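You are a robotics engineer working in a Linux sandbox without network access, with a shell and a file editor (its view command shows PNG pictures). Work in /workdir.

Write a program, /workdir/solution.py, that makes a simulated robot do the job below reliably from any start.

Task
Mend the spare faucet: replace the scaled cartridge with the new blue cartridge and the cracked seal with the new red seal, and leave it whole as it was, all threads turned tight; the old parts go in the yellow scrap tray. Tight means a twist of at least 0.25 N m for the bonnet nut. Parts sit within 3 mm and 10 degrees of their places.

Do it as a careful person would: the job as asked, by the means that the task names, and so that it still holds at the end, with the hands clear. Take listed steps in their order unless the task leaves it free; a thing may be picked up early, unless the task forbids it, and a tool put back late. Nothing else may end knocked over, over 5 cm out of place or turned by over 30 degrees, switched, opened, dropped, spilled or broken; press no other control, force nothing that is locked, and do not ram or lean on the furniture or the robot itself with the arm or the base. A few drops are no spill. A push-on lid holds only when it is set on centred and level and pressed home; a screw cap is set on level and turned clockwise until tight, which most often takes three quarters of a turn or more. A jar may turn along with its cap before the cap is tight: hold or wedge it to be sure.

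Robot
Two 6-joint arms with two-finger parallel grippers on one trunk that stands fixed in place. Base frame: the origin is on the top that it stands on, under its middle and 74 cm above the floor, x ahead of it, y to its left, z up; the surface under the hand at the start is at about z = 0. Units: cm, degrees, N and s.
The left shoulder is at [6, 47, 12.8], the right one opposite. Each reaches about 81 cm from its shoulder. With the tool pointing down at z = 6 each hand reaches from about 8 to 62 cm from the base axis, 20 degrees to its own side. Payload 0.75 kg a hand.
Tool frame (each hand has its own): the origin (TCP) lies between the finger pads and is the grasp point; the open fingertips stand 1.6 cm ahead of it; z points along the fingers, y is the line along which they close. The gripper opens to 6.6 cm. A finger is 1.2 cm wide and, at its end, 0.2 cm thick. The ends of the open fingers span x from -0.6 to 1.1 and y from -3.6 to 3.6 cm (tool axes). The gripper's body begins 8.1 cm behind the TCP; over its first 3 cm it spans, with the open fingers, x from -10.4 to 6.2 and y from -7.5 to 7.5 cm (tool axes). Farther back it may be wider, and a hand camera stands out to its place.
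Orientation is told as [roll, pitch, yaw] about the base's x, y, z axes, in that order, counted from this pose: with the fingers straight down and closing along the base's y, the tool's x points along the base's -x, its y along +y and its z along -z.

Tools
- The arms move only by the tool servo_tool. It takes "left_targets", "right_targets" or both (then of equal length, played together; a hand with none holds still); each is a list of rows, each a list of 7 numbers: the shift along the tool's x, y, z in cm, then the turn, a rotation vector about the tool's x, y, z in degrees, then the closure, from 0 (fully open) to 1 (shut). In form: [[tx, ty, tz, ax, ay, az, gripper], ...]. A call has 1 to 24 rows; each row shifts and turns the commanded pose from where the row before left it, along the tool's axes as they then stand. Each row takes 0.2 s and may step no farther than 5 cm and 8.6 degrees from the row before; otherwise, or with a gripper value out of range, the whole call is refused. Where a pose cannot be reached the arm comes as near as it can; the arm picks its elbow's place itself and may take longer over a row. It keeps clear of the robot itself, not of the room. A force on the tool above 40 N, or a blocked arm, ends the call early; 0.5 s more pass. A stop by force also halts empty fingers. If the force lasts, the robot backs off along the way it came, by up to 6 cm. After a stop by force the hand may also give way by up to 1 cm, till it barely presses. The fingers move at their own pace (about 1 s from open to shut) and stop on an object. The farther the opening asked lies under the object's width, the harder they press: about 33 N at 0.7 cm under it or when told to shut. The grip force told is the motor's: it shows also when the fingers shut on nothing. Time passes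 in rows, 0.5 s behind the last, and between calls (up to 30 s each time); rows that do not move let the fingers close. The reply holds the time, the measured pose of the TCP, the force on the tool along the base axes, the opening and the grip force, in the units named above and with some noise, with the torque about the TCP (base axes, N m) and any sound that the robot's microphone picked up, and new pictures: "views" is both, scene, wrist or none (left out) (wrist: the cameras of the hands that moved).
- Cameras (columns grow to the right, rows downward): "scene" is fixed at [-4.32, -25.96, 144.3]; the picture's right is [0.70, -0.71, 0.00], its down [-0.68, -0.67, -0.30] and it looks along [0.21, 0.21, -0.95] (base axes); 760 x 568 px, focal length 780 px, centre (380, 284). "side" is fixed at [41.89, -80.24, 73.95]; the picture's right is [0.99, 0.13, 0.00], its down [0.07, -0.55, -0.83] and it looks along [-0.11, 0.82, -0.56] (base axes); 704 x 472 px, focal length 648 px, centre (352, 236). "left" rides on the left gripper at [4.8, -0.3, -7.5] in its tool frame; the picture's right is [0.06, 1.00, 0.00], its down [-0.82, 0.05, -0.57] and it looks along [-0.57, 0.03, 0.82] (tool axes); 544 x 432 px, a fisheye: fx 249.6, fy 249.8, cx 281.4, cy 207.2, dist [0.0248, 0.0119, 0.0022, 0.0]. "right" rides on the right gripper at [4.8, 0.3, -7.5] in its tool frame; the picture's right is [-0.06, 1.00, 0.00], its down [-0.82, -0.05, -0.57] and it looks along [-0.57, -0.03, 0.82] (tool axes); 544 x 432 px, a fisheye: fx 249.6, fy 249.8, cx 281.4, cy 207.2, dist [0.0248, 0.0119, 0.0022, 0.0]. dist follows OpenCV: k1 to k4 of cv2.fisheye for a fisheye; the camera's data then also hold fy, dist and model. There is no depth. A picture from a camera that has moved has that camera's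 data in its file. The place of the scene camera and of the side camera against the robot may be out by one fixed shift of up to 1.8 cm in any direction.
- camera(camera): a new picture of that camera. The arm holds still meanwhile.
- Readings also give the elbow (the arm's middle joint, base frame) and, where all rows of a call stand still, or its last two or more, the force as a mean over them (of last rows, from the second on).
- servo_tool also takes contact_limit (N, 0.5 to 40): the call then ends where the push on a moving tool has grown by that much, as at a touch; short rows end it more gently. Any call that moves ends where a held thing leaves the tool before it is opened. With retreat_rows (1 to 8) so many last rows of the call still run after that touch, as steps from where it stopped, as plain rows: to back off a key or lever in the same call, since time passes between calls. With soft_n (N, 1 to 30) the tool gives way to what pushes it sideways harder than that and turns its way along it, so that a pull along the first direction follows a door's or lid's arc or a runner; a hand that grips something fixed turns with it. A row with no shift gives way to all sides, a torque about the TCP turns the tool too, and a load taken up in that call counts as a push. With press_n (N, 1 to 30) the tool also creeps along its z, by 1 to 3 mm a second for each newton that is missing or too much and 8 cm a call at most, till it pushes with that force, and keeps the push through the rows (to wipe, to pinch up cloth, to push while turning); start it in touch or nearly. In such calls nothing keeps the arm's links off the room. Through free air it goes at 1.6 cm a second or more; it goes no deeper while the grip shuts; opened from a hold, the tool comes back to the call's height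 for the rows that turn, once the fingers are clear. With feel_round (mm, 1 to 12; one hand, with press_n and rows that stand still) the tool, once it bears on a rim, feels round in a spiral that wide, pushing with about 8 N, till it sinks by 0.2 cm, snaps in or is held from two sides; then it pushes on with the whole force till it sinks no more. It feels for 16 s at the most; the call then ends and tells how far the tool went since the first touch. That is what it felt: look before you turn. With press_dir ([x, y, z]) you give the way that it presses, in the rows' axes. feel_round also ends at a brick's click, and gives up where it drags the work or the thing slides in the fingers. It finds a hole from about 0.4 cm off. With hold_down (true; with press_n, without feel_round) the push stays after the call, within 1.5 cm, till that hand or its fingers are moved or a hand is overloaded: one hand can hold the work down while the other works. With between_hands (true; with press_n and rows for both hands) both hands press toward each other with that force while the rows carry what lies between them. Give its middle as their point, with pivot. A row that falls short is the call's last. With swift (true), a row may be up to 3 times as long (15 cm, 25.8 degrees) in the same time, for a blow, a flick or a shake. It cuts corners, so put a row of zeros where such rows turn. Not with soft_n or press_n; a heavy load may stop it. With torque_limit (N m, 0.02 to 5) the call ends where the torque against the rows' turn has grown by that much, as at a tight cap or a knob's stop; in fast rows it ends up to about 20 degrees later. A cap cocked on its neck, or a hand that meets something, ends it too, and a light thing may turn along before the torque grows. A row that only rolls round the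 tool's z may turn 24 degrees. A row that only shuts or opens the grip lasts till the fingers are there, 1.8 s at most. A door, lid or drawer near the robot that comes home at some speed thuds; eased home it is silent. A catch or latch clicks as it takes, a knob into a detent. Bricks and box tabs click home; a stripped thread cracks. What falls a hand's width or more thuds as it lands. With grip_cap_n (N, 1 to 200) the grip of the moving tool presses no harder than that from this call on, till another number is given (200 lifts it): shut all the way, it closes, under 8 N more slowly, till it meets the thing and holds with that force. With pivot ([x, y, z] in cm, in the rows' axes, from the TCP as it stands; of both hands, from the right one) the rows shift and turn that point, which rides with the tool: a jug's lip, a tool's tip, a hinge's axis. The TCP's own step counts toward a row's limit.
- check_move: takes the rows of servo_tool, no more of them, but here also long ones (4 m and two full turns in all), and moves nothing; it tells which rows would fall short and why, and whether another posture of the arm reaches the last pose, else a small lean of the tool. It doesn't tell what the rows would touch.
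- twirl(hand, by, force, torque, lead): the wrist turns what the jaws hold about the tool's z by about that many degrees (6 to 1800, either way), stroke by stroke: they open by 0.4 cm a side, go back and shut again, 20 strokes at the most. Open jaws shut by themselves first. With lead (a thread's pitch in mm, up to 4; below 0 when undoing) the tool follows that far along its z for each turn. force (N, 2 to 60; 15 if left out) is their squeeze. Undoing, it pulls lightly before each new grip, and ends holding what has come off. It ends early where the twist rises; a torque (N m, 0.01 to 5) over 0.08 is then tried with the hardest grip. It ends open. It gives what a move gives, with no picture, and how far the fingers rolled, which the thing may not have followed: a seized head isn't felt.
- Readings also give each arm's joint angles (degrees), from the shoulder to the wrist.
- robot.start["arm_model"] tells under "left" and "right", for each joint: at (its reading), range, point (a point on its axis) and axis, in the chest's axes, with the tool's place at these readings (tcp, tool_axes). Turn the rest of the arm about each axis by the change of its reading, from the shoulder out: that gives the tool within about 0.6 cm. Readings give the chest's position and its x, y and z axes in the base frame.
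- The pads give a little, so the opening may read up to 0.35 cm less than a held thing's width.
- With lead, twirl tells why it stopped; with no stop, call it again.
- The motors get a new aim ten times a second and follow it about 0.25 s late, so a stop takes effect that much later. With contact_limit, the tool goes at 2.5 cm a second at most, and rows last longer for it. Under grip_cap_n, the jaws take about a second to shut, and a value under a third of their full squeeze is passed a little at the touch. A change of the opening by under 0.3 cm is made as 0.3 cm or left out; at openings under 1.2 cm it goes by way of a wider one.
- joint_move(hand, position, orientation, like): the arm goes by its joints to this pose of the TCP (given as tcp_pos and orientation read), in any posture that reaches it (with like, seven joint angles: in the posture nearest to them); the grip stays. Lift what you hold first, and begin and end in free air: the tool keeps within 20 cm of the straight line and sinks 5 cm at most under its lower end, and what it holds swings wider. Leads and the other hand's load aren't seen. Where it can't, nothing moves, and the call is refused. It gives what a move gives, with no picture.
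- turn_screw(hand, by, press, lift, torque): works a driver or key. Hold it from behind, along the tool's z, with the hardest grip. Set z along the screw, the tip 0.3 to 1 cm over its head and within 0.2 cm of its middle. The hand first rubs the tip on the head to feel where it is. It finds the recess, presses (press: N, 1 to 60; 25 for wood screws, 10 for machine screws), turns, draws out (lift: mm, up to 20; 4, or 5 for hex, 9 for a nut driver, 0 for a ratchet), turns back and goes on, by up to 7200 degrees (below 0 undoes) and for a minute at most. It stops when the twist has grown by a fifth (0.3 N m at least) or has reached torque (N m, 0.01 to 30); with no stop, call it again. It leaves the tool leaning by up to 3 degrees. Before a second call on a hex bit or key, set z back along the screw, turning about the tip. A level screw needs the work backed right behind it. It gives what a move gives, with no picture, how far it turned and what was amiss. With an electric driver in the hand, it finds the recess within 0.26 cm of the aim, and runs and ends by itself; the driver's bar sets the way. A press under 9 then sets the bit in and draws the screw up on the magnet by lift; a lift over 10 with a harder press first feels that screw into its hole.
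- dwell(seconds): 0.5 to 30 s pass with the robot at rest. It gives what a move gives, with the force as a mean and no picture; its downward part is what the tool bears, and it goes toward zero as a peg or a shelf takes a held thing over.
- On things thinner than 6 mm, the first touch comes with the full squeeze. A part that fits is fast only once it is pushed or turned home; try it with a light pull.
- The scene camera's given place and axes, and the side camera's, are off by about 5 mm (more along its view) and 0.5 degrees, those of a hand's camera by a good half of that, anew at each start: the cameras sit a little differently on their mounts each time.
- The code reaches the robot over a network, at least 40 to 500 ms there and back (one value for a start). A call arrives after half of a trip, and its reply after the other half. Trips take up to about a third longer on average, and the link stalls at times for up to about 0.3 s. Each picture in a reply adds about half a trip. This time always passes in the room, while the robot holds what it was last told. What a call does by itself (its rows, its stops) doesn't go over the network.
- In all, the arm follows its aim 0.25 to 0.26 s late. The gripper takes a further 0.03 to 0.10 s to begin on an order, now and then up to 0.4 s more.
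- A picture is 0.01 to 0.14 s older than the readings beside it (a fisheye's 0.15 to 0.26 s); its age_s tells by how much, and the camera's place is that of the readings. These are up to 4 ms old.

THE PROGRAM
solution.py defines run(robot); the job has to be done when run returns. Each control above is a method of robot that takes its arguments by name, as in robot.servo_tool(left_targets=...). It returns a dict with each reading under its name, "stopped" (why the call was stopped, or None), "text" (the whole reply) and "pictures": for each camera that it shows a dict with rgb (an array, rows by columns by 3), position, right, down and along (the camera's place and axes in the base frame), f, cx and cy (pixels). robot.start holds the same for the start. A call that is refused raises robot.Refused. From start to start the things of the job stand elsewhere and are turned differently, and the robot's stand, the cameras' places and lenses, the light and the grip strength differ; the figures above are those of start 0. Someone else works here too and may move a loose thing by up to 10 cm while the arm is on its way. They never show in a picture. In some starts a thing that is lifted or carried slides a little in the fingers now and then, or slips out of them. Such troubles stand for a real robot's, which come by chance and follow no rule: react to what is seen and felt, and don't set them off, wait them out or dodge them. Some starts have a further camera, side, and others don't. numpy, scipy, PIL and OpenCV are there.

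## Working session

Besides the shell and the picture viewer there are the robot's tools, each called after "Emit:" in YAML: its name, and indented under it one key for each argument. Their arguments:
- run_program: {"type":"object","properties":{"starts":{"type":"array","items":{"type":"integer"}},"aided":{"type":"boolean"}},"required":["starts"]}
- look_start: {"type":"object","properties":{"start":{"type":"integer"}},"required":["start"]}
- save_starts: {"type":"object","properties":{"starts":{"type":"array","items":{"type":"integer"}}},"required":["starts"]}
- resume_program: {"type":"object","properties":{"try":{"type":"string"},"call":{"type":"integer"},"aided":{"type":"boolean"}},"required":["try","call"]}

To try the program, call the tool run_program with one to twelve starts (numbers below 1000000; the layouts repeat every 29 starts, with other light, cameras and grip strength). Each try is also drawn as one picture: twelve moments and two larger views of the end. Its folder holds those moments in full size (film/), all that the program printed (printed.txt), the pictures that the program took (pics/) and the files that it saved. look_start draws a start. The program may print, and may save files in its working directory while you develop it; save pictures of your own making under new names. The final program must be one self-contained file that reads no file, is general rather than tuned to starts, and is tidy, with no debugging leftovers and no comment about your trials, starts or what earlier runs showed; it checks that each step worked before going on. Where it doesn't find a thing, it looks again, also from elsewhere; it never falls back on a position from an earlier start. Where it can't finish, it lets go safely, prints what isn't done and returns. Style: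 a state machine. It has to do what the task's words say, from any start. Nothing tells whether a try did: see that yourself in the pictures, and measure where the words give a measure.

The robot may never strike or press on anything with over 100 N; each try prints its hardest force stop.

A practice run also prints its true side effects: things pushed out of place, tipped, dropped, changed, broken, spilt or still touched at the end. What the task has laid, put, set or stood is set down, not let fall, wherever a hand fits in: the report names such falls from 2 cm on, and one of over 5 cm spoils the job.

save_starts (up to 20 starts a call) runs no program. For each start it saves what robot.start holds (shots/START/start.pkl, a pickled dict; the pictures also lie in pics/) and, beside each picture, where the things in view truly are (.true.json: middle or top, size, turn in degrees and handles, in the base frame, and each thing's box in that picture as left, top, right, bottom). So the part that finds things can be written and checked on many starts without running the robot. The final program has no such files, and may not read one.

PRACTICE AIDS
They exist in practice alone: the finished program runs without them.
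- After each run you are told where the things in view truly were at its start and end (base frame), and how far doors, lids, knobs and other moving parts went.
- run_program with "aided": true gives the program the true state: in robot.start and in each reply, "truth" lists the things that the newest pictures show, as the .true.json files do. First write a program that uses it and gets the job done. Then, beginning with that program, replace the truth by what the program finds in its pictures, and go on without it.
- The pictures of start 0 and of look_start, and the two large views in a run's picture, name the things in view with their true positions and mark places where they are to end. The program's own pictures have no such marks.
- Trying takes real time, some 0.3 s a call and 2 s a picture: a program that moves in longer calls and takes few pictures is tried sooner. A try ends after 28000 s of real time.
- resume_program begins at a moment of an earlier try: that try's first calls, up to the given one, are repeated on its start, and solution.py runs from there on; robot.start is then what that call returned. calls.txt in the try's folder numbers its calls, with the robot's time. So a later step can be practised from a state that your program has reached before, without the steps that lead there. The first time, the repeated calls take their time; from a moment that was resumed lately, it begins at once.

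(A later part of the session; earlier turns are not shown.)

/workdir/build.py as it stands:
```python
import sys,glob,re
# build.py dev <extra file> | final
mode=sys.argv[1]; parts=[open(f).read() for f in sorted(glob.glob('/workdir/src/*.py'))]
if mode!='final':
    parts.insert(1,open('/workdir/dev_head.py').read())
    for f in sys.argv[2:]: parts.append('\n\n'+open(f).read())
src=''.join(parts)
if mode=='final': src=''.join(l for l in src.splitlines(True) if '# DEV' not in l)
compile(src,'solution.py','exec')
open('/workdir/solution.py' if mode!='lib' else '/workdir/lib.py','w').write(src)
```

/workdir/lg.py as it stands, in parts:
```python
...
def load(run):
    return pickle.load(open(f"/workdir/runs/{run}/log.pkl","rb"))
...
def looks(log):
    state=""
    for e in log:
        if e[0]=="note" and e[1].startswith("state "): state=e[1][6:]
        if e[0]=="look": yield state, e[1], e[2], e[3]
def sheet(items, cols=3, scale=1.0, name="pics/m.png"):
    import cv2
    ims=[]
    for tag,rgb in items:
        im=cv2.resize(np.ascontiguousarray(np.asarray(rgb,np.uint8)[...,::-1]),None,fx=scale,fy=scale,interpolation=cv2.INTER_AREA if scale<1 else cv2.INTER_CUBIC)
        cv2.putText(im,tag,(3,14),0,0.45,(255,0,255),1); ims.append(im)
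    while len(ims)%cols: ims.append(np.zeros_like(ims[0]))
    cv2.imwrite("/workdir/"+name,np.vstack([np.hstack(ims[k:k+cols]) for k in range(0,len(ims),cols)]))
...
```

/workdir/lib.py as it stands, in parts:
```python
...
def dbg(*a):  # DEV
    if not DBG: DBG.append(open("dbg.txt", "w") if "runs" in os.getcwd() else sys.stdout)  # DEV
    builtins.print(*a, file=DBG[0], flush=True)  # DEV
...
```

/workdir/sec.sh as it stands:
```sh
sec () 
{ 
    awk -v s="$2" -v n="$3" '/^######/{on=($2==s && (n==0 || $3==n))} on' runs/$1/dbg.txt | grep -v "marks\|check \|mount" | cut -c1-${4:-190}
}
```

Emit:
run_program:
  starts: [324,326,330,334,337,338,340,341,342,344,345,347]
  aided: true

```text
start 324: the program ran to its end; ended at 617 s after 369 calls; force stops 0; side effects: none; picture: runs/020_start324/film.png
truly, at the start (base frame, cm): new blue cartridge middle [41.7, -16.8, 4.7], turned -55.0 degrees; new red seal middle [30.5, -24.0, 1.9], turned 90.0 degrees; faucet dome middle [34.5, 0.0, 12.0], turned -90.0 degrees; spare faucet lever middle [31.3, 0.0, 15.8], turned -90.0 degrees; scaled cartridge middle [34.7, 0.0, 12.2], turned -90.0 degrees; yellow scrap tray inside top [42.5, 20.5, 1.3], turned 90.0 degrees; spare faucet body middle [33.0, 0.0, 6.1], turned -90.0 degrees; faucet parts board middle [36.5, 0.0, 1.2], turned -90.0 degrees; yellow scrap tray middle [42.5, 20.5, 2.2], turned -90.0 degrees; faucet leaflet middle [63.0, 2.4, 13.3], turned -89.0 degrees
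truly, at the end (base frame, cm): new blue cartridge middle [34.7, 0.2, 12.2], turned -89.0 degrees; faucet dome middle [34.6, 0.2, 12.0], turned -88.0 degrees; spare faucet lever middle [31.4, 0.1, 15.8], turned -89.0 degrees; scaled cartridge middle [41.2, 24.0, 5.1], turned -33.0 degrees; cracked seal middle [43.9, 20.0, 1.5], turned -66.0 degrees; yellow scrap tray inside top [42.5, 20.5, 1.3], turned 90.0 degrees; dental floss pack middle [40.5, 42.0, 1.2], turned -98.0 degrees; blue t-shirt middle [33.3, -60.6, 3.2], its own corners (two of the hem, then the upper outer ends) [[25.4, -61.0, 0.1], [32.6, -60.2, 0.1], [38.3, -70.4, 0.1], [27.8, -52.9, 0.1]], the middle of its top edge [41.7, -62.8, 0.5], 21% lying open; yellow scrap tray middle [42.5, 20.5, 2.2], turned -90.0 degrees
take the lever off: the lever slipped from the hand
put the nut on: the bonnet nut is not where it was
The faucet is mended.

start 326: the program ran to its end; ended at 919 s after 529 calls; force stops 0; side effects: none; picture: runs/020_start326/film.png
truly, at the start (base frame, cm): new blue cartridge middle [29.4, -8.2, 4.7], turned -144.0 degrees; new red seal middle [30.5, -19.0, 1.9], turned 90.0 degrees; faucet dome middle [34.5, 5.0, 12.0], turned -90.0 degrees; spare faucet lever middle [31.3, 5.0, 15.8], turned -90.0 degrees; yellow scrap tray inside top [42.5, 25.5, 1.3], turned 90.0 degrees; spare faucet body middle [33.0, 5.0, 6.1], turned -90.0 degrees; faucet parts board middle [36.5, 5.0, 1.2], turned -90.0 degrees; yellow scrap tray middle [42.5, 25.5, 2.2], turned -90.0 degrees; faucet leaflet middle [62.4, 6.3, 13.3], turned -92.0 degrees; dental floss pack middle [40.5, 47.0, 1.2], turned -98.0 degrees
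truly, at the end (base frame, cm): new blue cartridge middle [34.6, 4.9, 12.2], turned -88.0 degrees; new red seal middle [34.5, 5.0, 12.5], turned 90.0 degrees; bonnet nut middle [34.5, 5.0, 11.6], turned 152.0 degrees; faucet dome middle [33.9, 6.0, 14.2], turned -93.0 degrees; spare faucet lever middle [30.0, 19.9, 1.7], turned -170.0 degrees; scaled cartridge middle [44.2, 22.9, 5.1], turned -32.0 degrees; cracked seal middle [40.6, 26.9, 1.5], turned -152.0 degrees; yellow scrap tray inside top [42.6, 25.4, 1.3], turned 90.0 degrees; blue t-shirt middle [33.3, -55.6, 3.2], its own corners (two of the hem, then the upper outer ends) [[25.4, -56.0, 0.1], [32.6, -55.2, 0.1], [38.2, -65.4, 0.1], [27.8, -47.9, 0.1]], the middle of its top edge [41.7, -57.9, 0.5], 21% lying open; dental floss pack middle [40.5, 47.0, 1.2], turned -98.0 degrees; yellow scrap tray middle [42.6, 25.4, 2.2], turned -90.0 degrees; spare faucet body middle [33.0, 5.0, 6.1], turned -90.0 degrees
scrap the cracked seal: the cracked seal slipped from the hand
put the dome on: the dome slipped from the hand
put the dome on: the left hand does not find the dome
put the dome on: the right hand does not find the dome
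put the dome on: the left hand does not find the dome
put the dome on: the right hand does not find the dome
put the dome on: the left hand does not find the dome
put the dome on: the right hand does not find the dome
put the dome on: the left hand does not find the dome
put the dome on: the right hand does not find the dome
put the dome on: the left hand does not find the dome
Not done: put the dome on; put the lever on; check the work

start 330: the program ran to its end; ended at 899 s after 489 calls; force stops 0; side effects: none; picture: runs/020_start330/film.png
truly, at the start (base frame, cm): new blue cartridge middle [34.0, -15.8, 4.7], turned 82.0 degrees; new red seal middle [25.5, -24.0, 1.9], turned 90.0 degrees; faucet dome middle [29.5, 0.0, 12.0], turned -90.0 degrees; spare faucet lever middle [26.3, 0.0, 15.8], turned -90.0 degrees; yellow scrap tray inside top [37.5, 20.5, 1.3], turned 90.0 degrees; spare faucet body middle [28.0, 0.0, 6.1], turned -90.0 degrees; yellow scrap tray middle [37.5, 20.5, 2.2], turned -90.0 degrees; faucet parts board middle [31.5, 0.0, 1.2], turned -90.0 degrees; faucet leaflet middle [58.8, 2.4, 13.3], turned -93.0 degrees; dental floss pack middle [35.5, 42.0, 1.2], turned -98.0 degrees
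truly, at the end (base frame, cm): new blue cartridge middle [29.8, 0.0, 12.2], turned -88.0 degrees; new red seal middle [29.7, -0.1, 12.5], turned 92.0 degrees; faucet dome middle [29.6, 0.0, 12.0], turned -88.0 degrees; spare faucet lever middle [26.4, -0.2, 15.8], turned -87.0 degrees; scaled cartridge middle [40.3, 24.2, 5.1], turned -35.0 degrees; cracked seal middle [37.9, 20.0, 1.5], turned -42.0 degrees; yellow scrap tray inside top [37.6, 20.5, 1.3], turned 90.0 degrees; dental floss pack middle [35.5, 42.0, 1.2], turned -98.0 degrees; blue t-shirt middle [28.3, -60.6, 3.2], its own corners (two of the hem, then the upper outer ends) [[20.4, -61.0, 0.1], [27.6, -60.2, 0.1], [33.2, -70.4, 0.1], [22.8, -52.9, 0.1]], the middle of its top edge [36.7, -62.9, 0.5], 21% lying open; yellow scrap tray middle [37.6, 20.5, 2.2], turned -90.0 degrees
put the nut on: the bonnet nut slipped from the hand
put the nut on: the left hand does not find the bonnet nut
put the nut on: the right hand cannot get at the bonnet nut
The faucet is mended.

start 334: the program ran to its end; ended at 551 s after 341 calls; force stops 0; side effects: none; picture: runs/020_start334/film.png
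truly, at the start (base frame, cm): new blue cartridge middle [30.8, -1.7, 4.7], turned 66.0 degrees; new red seal middle [30.5, -14.0, 1.9], turned 90.0 degrees; faucet dome middle [34.5, 10.0, 12.0], turned -90.0 degrees; spare faucet lever middle [31.3, 10.0, 15.8], turned -90.0 degrees; scaled cartridge middle [34.7, 10.0, 12.2], turned -90.0 degrees; yellow scrap tray inside top [42.5, 30.5, 1.3], turned 90.0 degrees; blue t-shirt middle [33.3, -50.6, 3.2], its own corners (two of the hem, then the upper outer ends) [[25.4, -51.0, 0.1], [32.6, -50.2, 0.1], [38.2, -60.4, 0.1], [27.8, -42.9, 0.1]], the middle of its top edge [41.7, -52.9, 0.5], 21% lying open; yellow scrap tray middle [42.5, 30.5, 2.2], turned -90.0 degrees; spare faucet body middle [33.0, 10.0, 6.1], turned -90.0 degrees; faucet parts board middle [36.5, 10.0, 1.2], turned -90.0 degrees; dental floss pack middle [40.5, 52.0, 1.2], turned -98.0 degrees; faucet leaflet middle [64.6, 9.2, 13.3], turned -90.0 degrees
truly, at the end (base frame, cm): new blue cartridge middle [34.7, 10.1, 12.2], turned -90.0 degrees; new red seal middle [34.5, 10.1, 12.5], turned 92.0 degrees; faucet dome middle [34.5, 10.0, 12.0], turned -94.0 degrees; spare faucet lever middle [31.4, 10.0, 15.8], turned -90.0 degrees; scaled cartridge middle [40.8, 34.3, 5.1], turned -20.0 degrees; cracked seal middle [43.8, 30.1, 1.5], turned -53.0 degrees; yellow scrap tray inside top [42.6, 30.5, 1.3], turned 90.0 degrees; blue t-shirt middle [33.3, -50.6, 3.2], its own corners (two of the hem, then the upper outer ends) [[25.4, -51.0, 0.1], [32.6, -50.2, 0.1], [38.2, -60.4, 0.1], [27.8, -42.9, 0.1]], the middle of its top edge [41.7, -52.9, 0.5], 21% lying open; dental floss pack middle [40.5, 52.0, 1.2], turned -98.0 degrees;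 yellow scrap tray middle [42.6, 30.5, 2.2], turned -90.0 degrees; spare faucet body middle [33.0, 10.0, 6.1], turned -90.0 degrees; faucet parts board middle [36.5, 10.0, 1.2], turned -90.0 degrees
fit the new cartridge: the new cartridge slipped from the hand
The faucet is mended.

start 337: the program ran to its end; ended at 586 s after 387 calls; force stops 0; side effects: none; picture: runs/020_start337/film.png
truly, at the start (base frame, cm): new blue cartridge middle [17.5, -23.2, 1.6], turned -91.0 degrees; new red seal middle [30.5, -24.0, 1.9], turned 90.0 degrees; faucet dome middle [34.5, 0.0, 12.0], turned -90.0 degrees; spare faucet lever middle [31.3, 0.0, 15.8], turned -90.0 degrees; yellow scrap tray inside top [42.5, 20.5, 1.3], turned 90.0 degrees; spare faucet body middle [33.0, 0.0, 6.1], turned -90.0 degrees; faucet parts board middle [36.5, 0.0, 1.2], turned -90.0 degrees; yellow scrap tray middle [42.5, 20.5, 2.2], turned -90.0 degrees; faucet leaflet middle [64.6, -0.8, 13.3], turned -89.0 degrees
truly, at the end (base frame, cm): new blue cartridge middle [34.7, 0.1, 12.2], turned -90.0 degrees; new red seal middle [34.5, 0.1, 12.5], turned -148.0 degrees; faucet dome middle [34.5, 0.1, 12.0], turned -87.0 degrees; spare faucet lever middle [31.4, 0.1, 15.8], turned -90.0 degrees; scaled cartridge middle [41.1, 24.0, 5.1], turned -32.0 degrees; cracked seal middle [43.9, 20.1, 1.5], turned -65.0 degrees; yellow scrap tray inside top [42.5, 20.5, 1.3], turned 90.0 degrees; dental floss pack middle [40.5, 42.0, 1.2], turned -98.0 degrees; blue t-shirt middle [33.3, -60.6, 3.2], its own corners (two of the hem, then the upper outer ends) [[25.4, -61.0, 0.1], [32.6, -60.2, 0.1], [38.3, -70.4, 0.1], [27.8, -52.9, 0.1]], the middle of its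 top edge [41.7, -62.8, 0.5], 21% lying open; yellow scrap tray middle [42.5, 20.5, 2.2], turned -90.0 degrees
fit the new seal: the new seal slipped from the hand
The faucet is mended.

start 338: the program ran to its end; ended at 575 s after 379 calls; force stops 0; side effects: none; picture: runs/020_start338/film.png
truly, at the start (base frame, cm): new blue cartridge middle [35.1, -12.1, 4.7], turned 123.0 degrees; new red seal middle [25.5, -24.0, 1.9], turned 90.0 degrees; faucet dome middle [29.5, 0.0, 12.0], turned -90.0 degrees; spare faucet lever middle [26.3, 0.0, 15.8], turned -90.0 degrees; scaled cartridge middle [29.7, 0.0, 12.2], turned -90.0 degrees; yellow scrap tray inside top [37.5, 20.5, 1.3], turned 90.0 degrees; spare faucet body middle [28.0, 0.0, 6.1], turned -90.0 degrees; faucet parts board middle [31.5, 0.0, 1.2], turned -90.0 degrees; yellow scrap tray middle [37.5, 20.5, 2.2], turned -90.0 degrees; faucet leaflet middle [58.0, -2.0, 13.3], turned -89.0 degrees; dental floss pack middle [35.5, 42.0, 1.2], turned -98.0 degrees
truly, at the end (base frame, cm): new blue cartridge middle [29.7, -0.1, 12.2], turned -89.0 degrees; new red seal middle [29.6, -0.1, 12.5], turned 92.0 degrees; faucet dome middle [29.6, -0.1, 12.0], turned -87.0 degrees; spare faucet lever middle [26.4, -0.2, 15.8], turned -88.0 degrees; scaled cartridge middle [39.9, 23.8, 5.1], turned -36.0 degrees; cracked seal middle [38.9, 19.7, 1.5], turned 124.0 degrees; yellow scrap tray inside top [37.6, 20.5, 1.3], turned 90.0 degrees; dental floss pack middle [35.5, 42.0, 1.2], turned -98.0 degrees; blue t-shirt middle [28.3, -60.6, 3.2], its own corners (two of the hem, then the upper outer ends) [[20.4, -61.0, 0.1], [27.6, -60.2, 0.1], [33.2, -70.4, 0.1], [22.8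, -52.9, 0.1]], the middle of its top edge [36.7, -62.9, 0.5], 21% lying open; yellow scrap tray middle [37.6, 20.5, 2.2], turned -90.0 degrees
scrap the cracked seal: the cracked seal slipped from the hand
The faucet is mended.

start 340: the program ran to its end; ended at 275 s after 196 calls; force stops 0; side effects: none; picture: runs/020_start340/film.png
truly, at the start (base frame, cm): new blue cartridge middle [36.8, -41.1, 3.8], turned 76.0 degrees; new red seal middle [30.5, -29.0, 1.9], turned 90.0 degrees; faucet dome middle [34.5, -5.0, 12.0], turned -90.0 degrees; spare faucet lever middle [31.4, -5.0, 15.8], turned -90.0 degrees; yellow scrap tray inside top [42.5, 15.5, 1.3], turned 90.0 degrees; dental floss pack middle [40.5, 37.0, 1.2], turned -98.0 degrees; spare faucet body middle [33.0, -5.0, 6.1], turned -90.0 degrees; faucet parts board middle [36.5, -5.0, 1.2], turned -90.0 degrees; yellow scrap tray middle [42.5, 15.5, 2.2], turned -90.0 degrees
truly, at the end (base frame, cm): new blue cartridge middle [36.8, -41.1, 3.8], turned 76.0 degrees; new red seal middle [30.5, -29.0, 1.9], turned 90.0 degrees; bonnet nut middle [37.8, -30.4, 2.3], turned 67.0 degrees; faucet dome middle [31.7, -17.8, 3.0], turned -98.0 degrees; spare faucet lever middle [41.3, -22.1, 1.7], turned -56.0 degrees; scaled cartridge middle [26.6, 11.0, 2.5], turned -151.0 degrees; cracked seal middle [43.9, 15.0, 1.5], turned -70.0 degrees; yellow scrap tray inside top [42.5, 15.5, 1.3], turned 90.0 degrees; dental floss pack middle [40.5, 37.0, 1.2], turned -98.0 degrees; blue t-shirt middle [33.3, -65.6, 3.2], its own corners (two of the hem, then the upper outer ends) [[25.4, -66.0, 0.1], [32.6, -65.2, 0.1], [38.3, -75.4, 0.1], [27.8, -57.9, 0.1]], the middle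 of its top edge [41.7, -67.8, 0.5], 21% lying open; yellow scrap tray middle [42.5, 15.5, 2.2], turned -90.0 degrees
scrap the cracked seal: the cracked seal does not come off alone
scrap the scaled cartridge: the scaled cartridge slipped from the hand
scrap the scaled cartridge: there is no room to set the scaled cartridge down
scrap the scaled cartridge: there is no room to set the scaled cartridge down
scrap the scaled cartridge: there is no room to set the scaled cartridge down
scrap the scaled cartridge: there is no room to set the scaled cartridge down
scrap the scaled cartridge: there is no room to set the scaled cartridge down
scrap the scaled cartridge: there is no room to set the scaled cartridge down
scrap the scaled cartridge: there is no room to set the scaled cartridge down
scrap the scaled cartridge: there is no room to set the scaled cartridge down
scrap the scaled cartridge: there is no room to set the scaled cartridge down
Not done: scrap the scaled cartridge; fit the new cartridge; fit the new seal; put the nut on; tighten the nut; put the dome on; put the lever on; check the work

start 341: the program ran to its end; ended at 1065 s after 485 calls; force stops 0; side effects: none; picture: runs/020_start341/film.png
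truly, at the start (base frame, cm): new blue cartridge middle [22.4, -11.3, 4.7], turned 150.0 degrees; new red seal middle [25.5, -24.0, 1.9], turned 90.0 degrees; faucet dome middle [29.5, 0.0, 12.0], turned -90.0 degrees; spare faucet lever middle [26.3, 0.0, 15.8], turned -90.0 degrees; yellow scrap tray inside top [37.5, 20.5, 1.3], turned 90.0 degrees; spare faucet body middle [28.0, 0.0, 6.1], turned -90.0 degrees; faucet parts board middle [31.5, 0.0, 1.2], turned -90.0 degrees; yellow scrap tray middle [37.5, 20.5, 2.2], turned -90.0 degrees; faucet leaflet middle [56.9, -1.7, 13.3], turned -88.0 degrees; dental floss pack middle [35.5, 42.0, 1.2], turned -98.0 degrees
truly, at the end (base frame, cm): new blue cartridge middle [29.7, 0.1, 12.2], turned -89.0 degrees; new red seal middle [29.6, 0.2, 12.5], turned 88.0 degrees; bonnet nut middle [29.5, 0.1, 11.6], turned 113.0 degrees; faucet dome middle [29.5, 0.1, 12.0], turned -90.0 degrees; spare faucet lever middle [23.8, 2.5, 5.0], turned 119.0 degrees; scaled cartridge middle [39.8, 24.0, 5.1], turned -33.0 degrees; cracked seal middle [36.9, 19.8, 1.5], turned -73.0 degrees; yellow scrap tray inside top [37.6, 20.5, 1.3], turned 90.0 degrees; dental floss pack middle [35.5, 42.0, 1.2], turned -98.0 degrees; blue t-shirt middle [28.3, -60.6, 3.2], its own corners (two of the hem, then the upper outer ends) [[20.4, -61.0, 0.1], [27.6, -60.2, 0.1], [33.3, -70.4, 0.1], [22.8, -52.9, 0.1]], the middle of its top edge [36.7, -62.8, 0.5], 21% lying open; yellow scrap tray middle [37.6, 20.5, 2.2], turned -90.0 degrees
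scrap the cracked seal: the cracked seal slipped from the hand
put the lever on: the lever slipped from the hand
put the lever on: the left hand cannot get at the lever
put the lever on: the right hand cannot get at the lever
put the lever on: the left hand cannot get at the lever
put the lever on: the right hand cannot get at the lever
put the lever on: the left hand cannot get at the lever
put the lever on: the right hand cannot get at the lever
put the lever on: the left hand cannot get at the lever
put the lever on: the right hand cannot get at the lever
put the lever on: the left hand cannot get at the lever
Not done: put the lever on; check the work

start 342: the program ran to its end; ended at 753 s after 425 calls; force stops 0; side effects: none; picture: runs/020_start342/film.png
truly, at the start (base frame, cm): new blue cartridge middle [23.3, -27.9, 4.7], turned -116.0 degrees; new red seal middle [30.5, -34.0, 1.9], turned 90.0 degrees; faucet dome middle [34.5, -10.0, 12.0], turned -90.0 degrees; spare faucet lever middle [31.3, -10.0, 15.8], turned -90.0 degrees; scaled cartridge middle [34.7, -10.0, 12.2], turned -90.0 degrees; yellow scrap tray inside top [42.5, 10.5, 1.3], turned 90.0 degrees; spare faucet body middle [33.0, -10.0, 6.1], turned -90.0 degrees; faucet parts board middle [36.5, -10.0, 1.2], turned -90.0 degrees; dental floss pack middle [40.5, 32.0, 1.2], turned -98.0 degrees
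truly, at the end (base frame, cm): new blue cartridge middle [34.8, -9.9, 12.2], turned -91.0 degrees; new red seal middle [34.6, -9.8, 12.5], turned 87.0 degrees; faucet dome middle [34.6, -9.9, 12.0], turned -90.0 degrees; spare faucet lever middle [31.4, -9.8, 15.8], turned -91.0 degrees; scaled cartridge middle [40.7, 13.7, 5.1], turned -45.0 degrees; cracked seal middle [43.8, 9.8, 1.5], turned -74.0 degrees; yellow scrap tray inside top [42.5, 10.5, 1.3], turned 90.0 degrees; dental floss pack middle [40.5, 32.0, 1.2], turned -98.0 degrees; blue t-shirt middle [33.3, -70.6, 3.2], its own corners (two of the hem, then the upper outer ends) [[25.4, -71.0, 0.1], [32.6, -70.2, 0.1], [38.2, -80.4, 0.1], [27.8, -62.9, 0.1]], the middle of its top edge [41.7, -72.9, 0.5], 21% lying open; spare faucet body middle [33.1, -9.9, 6.1], turned -90.0 degrees; faucet parts board middle [36.5, -9.9, 1.2], turned -90.0 degrees; yellow scrap tray middle [42.5, 10.5, 2.2], turned -90.0 degrees
take the nut off: the bonnet nut slipped from the hand
The faucet is mended.

start 344: the program ran to its end; ended at 632 s after 408 calls; force stops 0; side effects: none; picture: runs/020_start344/film.png
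truly, at the start (base frame, cm): new blue cartridge middle [39.2, -17.6, 4.7], turned -70.0 degrees; new red seal middle [30.5, -19.0, 1.9], turned 90.0 degrees; faucet dome middle [34.5, 5.0, 12.0], turned -90.0 degrees; spare faucet lever middle [31.3, 5.0, 15.8], turned -90.0 degrees; yellow scrap tray inside top [42.5, 25.5, 1.3], turned 90.0 degrees; spare faucet body middle [33.0, 5.0, 6.1], turned -90.0 degrees; yellow scrap tray middle [42.5, 25.5, 2.2], turned -90.0 degrees; faucet parts board middle [36.5, 5.0, 1.2], turned -90.0 degrees; faucet leaflet middle [63.7, 8.6, 13.3], turned -88.0 degrees; dental floss pack middle [40.5, 47.0, 1.2], turned -98.0 degrees
truly, at the end (base frame, cm): new blue cartridge middle [34.8, 4.9, 12.2], turned -88.0 degrees; new red seal middle [34.6, 4.9, 12.5], turned 91.0 degrees; faucet dome middle [34.6, 4.9, 12.0], turned 78.0 degrees; spare faucet lever middle [31.5, 4.8, 15.8], turned -89.0 degrees; scaled cartridge middle [42.3, 27.9, 5.1], turned -28.0 degrees; cracked seal middle [44.1, 23.7, 1.5], turned -59.0 degrees; yellow scrap tray inside top [42.7, 25.5, 1.3], turned 91.0 degrees; blue t-shirt middle [33.3, -55.6, 3.2], its own corners (two of the hem, then the upper outer ends) [[25.4, -56.0, 0.1], [32.6, -55.2, 0.1], [38.3, -65.4, 0.1], [27.8, -47.9, 0.1]], the middle of its top edge [41.7, -57.8, 0.5], 21% lying open; dental floss pack middle [40.5, 47.0, 1.2], turned -98.0 degrees; yellow scrap tray middle [42.7, 25.5, 2.2], turned -89.0 degrees; spare faucet body middle [33.1, 4.9, 6.1], turned -90.0 degrees
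take the dome off: the dome slipped from the hand
take the dome off: the dome was missed
The faucet is mended.

start 345: the program ran to its end; ended at 600 s after 374 calls; force stops 0; side effects: none; picture: runs/020_start345/film.png
truly, at the start (base frame, cm): new blue cartridge middle [8.5, -22.9, 3.8], turned -62.0 degrees; new red seal middle [25.5, -24.0, 1.9], turned 90.0 degrees; faucet dome middle [29.5, 0.0, 12.0], turned -90.0 degrees; spare faucet lever middle [26.3, 0.0, 15.8], turned -90.0 degrees; yellow scrap tray inside top [37.5, 20.5, 1.3], turned 90.0 degrees; spare faucet body middle [28.0, 0.0, 6.1], turned -90.0 degrees; faucet parts board middle [31.5, 0.0, 1.2], turned -90.0 degrees; yellow scrap tray middle [37.5, 20.5, 2.2], turned -90.0 degrees; faucet leaflet middle [58.6, -0.8, 13.3], turned -88.0 degrees
truly, at the end (base frame, cm): new blue cartridge middle [29.7, 0.0, 12.2], turned -88.0 degrees; new red seal middle [29.6, 0.0, 12.5], turned 90.0 degrees; faucet dome middle [29.6, 0.0, 12.0], turned -87.0 degrees; spare faucet lever middle [26.4, -0.1, 15.8], turned -89.0 degrees; scaled cartridge middle [36.2, 23.9, 5.1], turned -38.0 degrees; cracked seal middle [38.8, 19.8, 1.5], turned -66.0 degrees; yellow scrap tray inside top [37.6, 20.5, 1.3], turned 90.0 degrees; dental floss pack middle [35.5, 42.0, 1.2], turned -98.0 degrees; blue t-shirt middle [28.3, -60.6, 3.2], its own corners (two of the hem, then the upper outer ends) [[20.4, -61.0, 0.1], [27.6, -60.2, 0.1], [33.3, -70.4, 0.1], [22.8, -52.9, 0.1]], the middle of its top edge [36.7, -62.8, 0.5], 21% lying open; yellow scrap tray middle [37.6, 20.5, 2.2], turned -90.0 degrees
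fit the new cartridge: the new cartridge slipped from the hand
The faucet is mended.

start 347: the program ran to its end; ended at 630 s after 365 calls; force stops 0; side effects: none; picture: runs/020_start347/film.png
truly, at the start (base frame, cm): new blue cartridge middle [34.9, -25.5, 4.7], turned 83.0 degrees; new red seal middle [25.5, -24.0, 1.9], turned 90.0 degrees; faucet dome middle [29.5, 0.0, 12.0], turned -90.0 degrees; spare faucet lever middle [26.3, 0.0, 15.8], turned -90.0 degrees; yellow scrap tray inside top [37.5, 20.5, 1.3], turned 90.0 degrees; spare faucet body middle [28.0, 0.0, 6.1], turned -90.0 degrees; faucet parts board middle [31.5, 0.0, 1.2], turned -90.0 degrees; yellow scrap tray middle [37.5, 20.5, 2.2], turned -90.0 degrees; faucet leaflet middle [57.9, 3.5, 13.3], turned -88.0 degrees; dental floss pack middle [35.5, 42.0, 1.2], turned -98.0 degrees
truly, at the end (base frame, cm): new blue cartridge middle [29.7, 0.1, 12.2], turned -90.0 degrees; new red seal middle [29.6, 0.2, 12.5], turned 94.0 degrees; faucet dome middle [29.6, 0.2, 12.0], turned -86.0 degrees; spare faucet lever middle [26.5, 0.2, 15.8], turned -90.0 degrees; scaled cartridge middle [36.1, 16.7, 5.1], turned -43.0 degrees; cracked seal middle [38.8, 20.9, 1.5], turned -8.0 degrees; yellow scrap tray inside top [37.5, 20.5, 1.3], turned 90.0 degrees; dental floss pack middle [35.5, 42.0, 1.2], turned -98.0 degrees; blue t-shirt middle [28.3, -60.6, 3.2], its own corners (two of the hem, then the upper outer ends) [[20.4, -61.0, 0.1], [27.6, -60.2, 0.1], [33.3, -70.4, 0.1], [22.8, -52.9, 0.1]], the middle of its top edge [36.7, -62.8, 0.5], 21% lying open; yellow scrap tray middle [37.5, 20.5, 2.2], turned -90.0 degrees
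take the nut off: the bonnet nut slipped from the hand
The faucet is mended.
```

```bash
cd /workdir; for s in 324 326 330 334 337 338 340 341 342 344 345 347; do echo "--- $s"; grep -hE "FELL|TROUBLE|left the tool|out of reach" runs/020_start$s/dbg.txt | cut -c1-150 | uniq | head -7; done
```

```text
--- 324
FELL ('lever', 'lever_off', 'first', 0.9) [-0.02 -0.05 19.81] 0.0
TROUBLE lever_off the lever slipped from the hand
TROUBLE nut_on the bonnet nut is not where it was
--- 326
   TEXT #109 ['heard: thud', 'stopped in row 9 (left hand): the held thing left the tool; the commanded pose is now the measured one']
TROUBLE scrap_seal the cracked seal slipped from the hand
FELL ('dome', 'dome_on', 'after', 0.5) [-0.51  0.76 20.31] 0.0
TROUBLE dome_on the dome slipped from the hand
TROUBLE dome_on the left hand does not find the dome
TROUBLE dome_on the right hand does not find the dome
TROUBLE dome_on the left hand does not find the dome
--- 330
FELL ('bonnet nut', 'nut_on', 'long', 1.0) [-1.7   3.76 19.43] 0.0
TROUBLE nut_on the bonnet nut slipped from the hand
TROUBLE nut_on the left hand does not find the bonnet nut
TROUBLE nut_on the right hand cannot get at the bonnet nut
   TEXT #282 ["left hand out of reach, approached as far as the arm can: row 1 (row 1: the arm would meet the robot's body; short by 0.3 cm and 1.0 de
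--- 334
FELL ('new cartridge', 'fit_cartridge', 'after', 1.0) [ 0.17 -0.13 19.64] 0.0
TROUBLE fit_cartridge the new cartridge slipped from the hand
--- 337
FELL ('new seal', 'fit_seal', 'long', 1.0) [-2.12 -3.32 18.55] 0.0
TROUBLE fit_seal the new seal slipped from the hand
--- 338
FELL ('cracked seal', 'scrap_seal', 'long', 0.05) [ 1.2   3.   19.11] 0.0
TROUBLE scrap_seal the cracked seal slipped from the hand
--- 340
TROUBLE scrap_seal the cracked seal does not come off alone
FELL ('scaled cartridge', 'scrap_cartridge', 'long', 0.2) [ 2.14  5.69 19.76] 0.0
TROUBLE scrap_cartridge the scaled cartridge slipped from the hand
TROUBLE scrap_cartridge there is no room to set the scaled cartridge down
--- 341
   TEXT #115 ['stopped in row 6 (left hand): the held thing left the tool; the commanded pose is now the measured one']
TROUBLE scrap_seal the cracked seal slipped from the hand
FELL ('lever', 'lever_on', 'long', 0.9) [-1.65  3.72 19.22] 0.0
TROUBLE lever_on the lever slipped from the hand
TROUBLE lever_on the left hand cannot get at the lever
TROUBLE lever_on the right hand cannot get at the lever
TROUBLE lever_on the left hand cannot get at the lever
--- 342
FELL ('bonnet nut', 'nut_off', 'long', 0.25) [ 1.67 -7.52 19.8 ] 0.0
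TROUBLE nut_off the bonnet nut slipped from the hand
   TEXT #189 ['stopped in row 1 (left hand): the held thing left the tool; the commanded pose is now the measured one']
--- 344
FELL ('dome', 'dome_off', 'long', 0.3) [ 0.89  9.57 21.23] 0.0
TROUBLE dome_off the dome slipped from the hand
TROUBLE dome_off the dome was missed
--- 345
FELL ('new cartridge', 'fit_cartridge', 'long', 0.85) [-1.73 -3.58 19.56] 0.0
TROUBLE fit_cartridge the new cartridge slipped from the hand
--- 347
   TEXT #77 ['stopped in row 9 (left hand): the held thing left the tool; the commanded pose is now the measured one']
TROUBLE nut_off the bonnet nut slipped from the hand
   TEXT #290 ["left hand out of reach, approached as far as the arm can: row 1 (row 1: the arm can't take that pose from this posture; short by 0.0 cm
```

```bash
cd /workdir; . ./sec.sh; sec 020_start326 dome_on 2 150 | head -12; sec 020_start340 scrap_seal 1 150 | grep -v "settle " ; sec 020_start340 scrap_cartridge 2 150 | grep -v settle; python3 build.py lib; python3 - <<'E'
from lg import *
items=[]
for run,a,n in (('020_start326',[l for l in open('runs/020_start326/dbg.txt') if l.startswith('###### dome_on 2')][0].split()[4],2),('020_start341',[l for l in open('runs/020_start341/dbg.txt') if l.startswith('###### lever_on 2')][0].split()[4],3),('020_start340',240,1)):
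    st,log=load(run); items+=[("%s t%.0f %s"%(run[-3:],i["t"],s),p["rgb"]) for state,s,p,i in looks(log) if i["t"]>float(a)][:n]
sheet(items,3,0.9)
E
```

```text
###### dome_on 2 t 478.4 #296
== find dome t 480.0 #297 l [-0.41  0.8  20.33] h-56 l20 w 6.55 F [-4.8, 6.5, -2.0] 0.04
  faucet 0.22 [0.05 0.02] 0.0 shift [-0.01 -0.03 -0.  ] T [0. 0.] 0
  gauge dome 0.18 [ 0.03 -0.17 13.64] tilt 2.2 T [-0.6  1.  10.6] -3/30
  chose 0 of 45 room 1.3 twist 0
  SEARCH dome 4 1 0.10 [-0.35  5.41  6.35] -90/90 0 T [-0.6  1.  10.6] -3/30
  chose 0 of 45 room 7.2 twist 46
  SEARCH dome 18 1 0.34 [-1.92 -5.59  5.67] -3/0 0 T [-0.6  1.  10.6] -3/30
  chose 4 of 45 room 1.8 twist 66
  SEARCH dome 4 1 0.15 [ 1.45 -6.13  6.34] 64/90 0 T [-0.6  1.  10.6] -3/30
  chose 1 of 45 room 7.2 twist 12
  SEARCH dome 18 1 0.18 [ 4.21 -3.68  5.67] -2/0 0 T [-0.6  1.  10.6] -3/30
###### scrap_seal 1 t 144.9 #86
  faucet 0.54 [ 0.04 -0.01] -0.1 shift [0.06 0.09 0.01] T [0. 0.] 0
  faucet 0.55 [ 0.06 -0.  ] -0.2 shift [0.01 0.1  0.03] T [0. 0.] 0
  settled [ 0.08 -0.01  0.03]
  faucet 0.48 [0.06 0.04] 0.1 shift [-0.01  0.03  0.01] T [0. 0.] 0
  settled [ 0.07  0.03 -0.1 ]
== reached 0.60: [-0.12  0.1   0.01] t 159.2 #97 l [-0.04  0.11 14.72] h-62 l29 w 3.7 F [5.5, -9.2, 0.9] 0.01
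  settled [-0.02 -0.04  0.01]
== reached 0.43: [0.02 0.04 0.  ] t 163.9 #102 l [ 0.11  0.05 14.55] h-62 l29 w 3.67 F [0.2, -1.8, -0.5] -0.02
== seized cracked seal t 166.1 #103 l [ 0.17 -0.02 14.66] h-62 l30 w 1.8 F [1.5, -1.1, 0.0] -0.01
TROUBLE scrap_seal the cracked seal does not come off alone
###### scrap_cartridge 2 t 225.2 #155
== find scaled cartridge t 226.4 #156 l [ 2.26  5.64 19.74] h-77 l23 w 2.2 F [11.3, -13.9, 3.6] -0.06
  faucet 0.58 [ 0.04 -0.04] -0.1 shift [-0.03  0.03 -0.06] T [0. 0.] 0
  gauge scaled cartridge 0.23 [-0.23  0.16  8.38] tilt 5.2 T [-3.33  6.78  3.8 ] -31/90
  chose 0 of 45 room 7.1 twist 0
  SEARCH scaled cartridge 4 1 0.42 [-1.58  6.35  6.51] -26/110 1 T [-3.33  6.78  3.8 ] -31/90
  chose 1 of 45 room 7.3 twist 39
  SEARCH scaled cartridge 4 2 0.54 [-1.67  5.96  5.23] -30/89 1 T [-3.33  6.78  3.8 ] -31/90
  chose 6 of 120 room 0.3 twist 36
  loose scaled cartridge 0.68 [0.09 4.59 5.21] -31/89 moved [ 0.03 -0.37  0.03] T [-3.33  6.78  3.8 ] -31/90
  loose scaled cartridge 0.62 [0.04 4.68 5.25] -30/89 moved [-0.05  0.09  0.04] T [-3.33  6.78  3.8 ] -31/90
== seized scaled cartridge t 243.3 #167 l [-2.15  5.99  6.07] h-29 l29 w 2.83 F [-4.7, 10.5, 0.2] -0.16
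  held scaled cartridge 0.55 [0.06 4.86 8.2 ] tilt 89.5 slid [-0.15  0.   -0.13] T [-3.33  6.98  6.7 ] -31/90
  chose 0 of 45 room 9.9 twist 0
  TRAY 0.42 0.46 [ 9.39 21.81  0.86] -90 0.69 [ 8.16 20.65  0.89] -0 0.69 [ 8.16 20.65  0.88] -0 T [ 8.  20.5  0.9] 0/0
TROUBLE scrap_cartridge there is no room to set the scaled cartridge down
```

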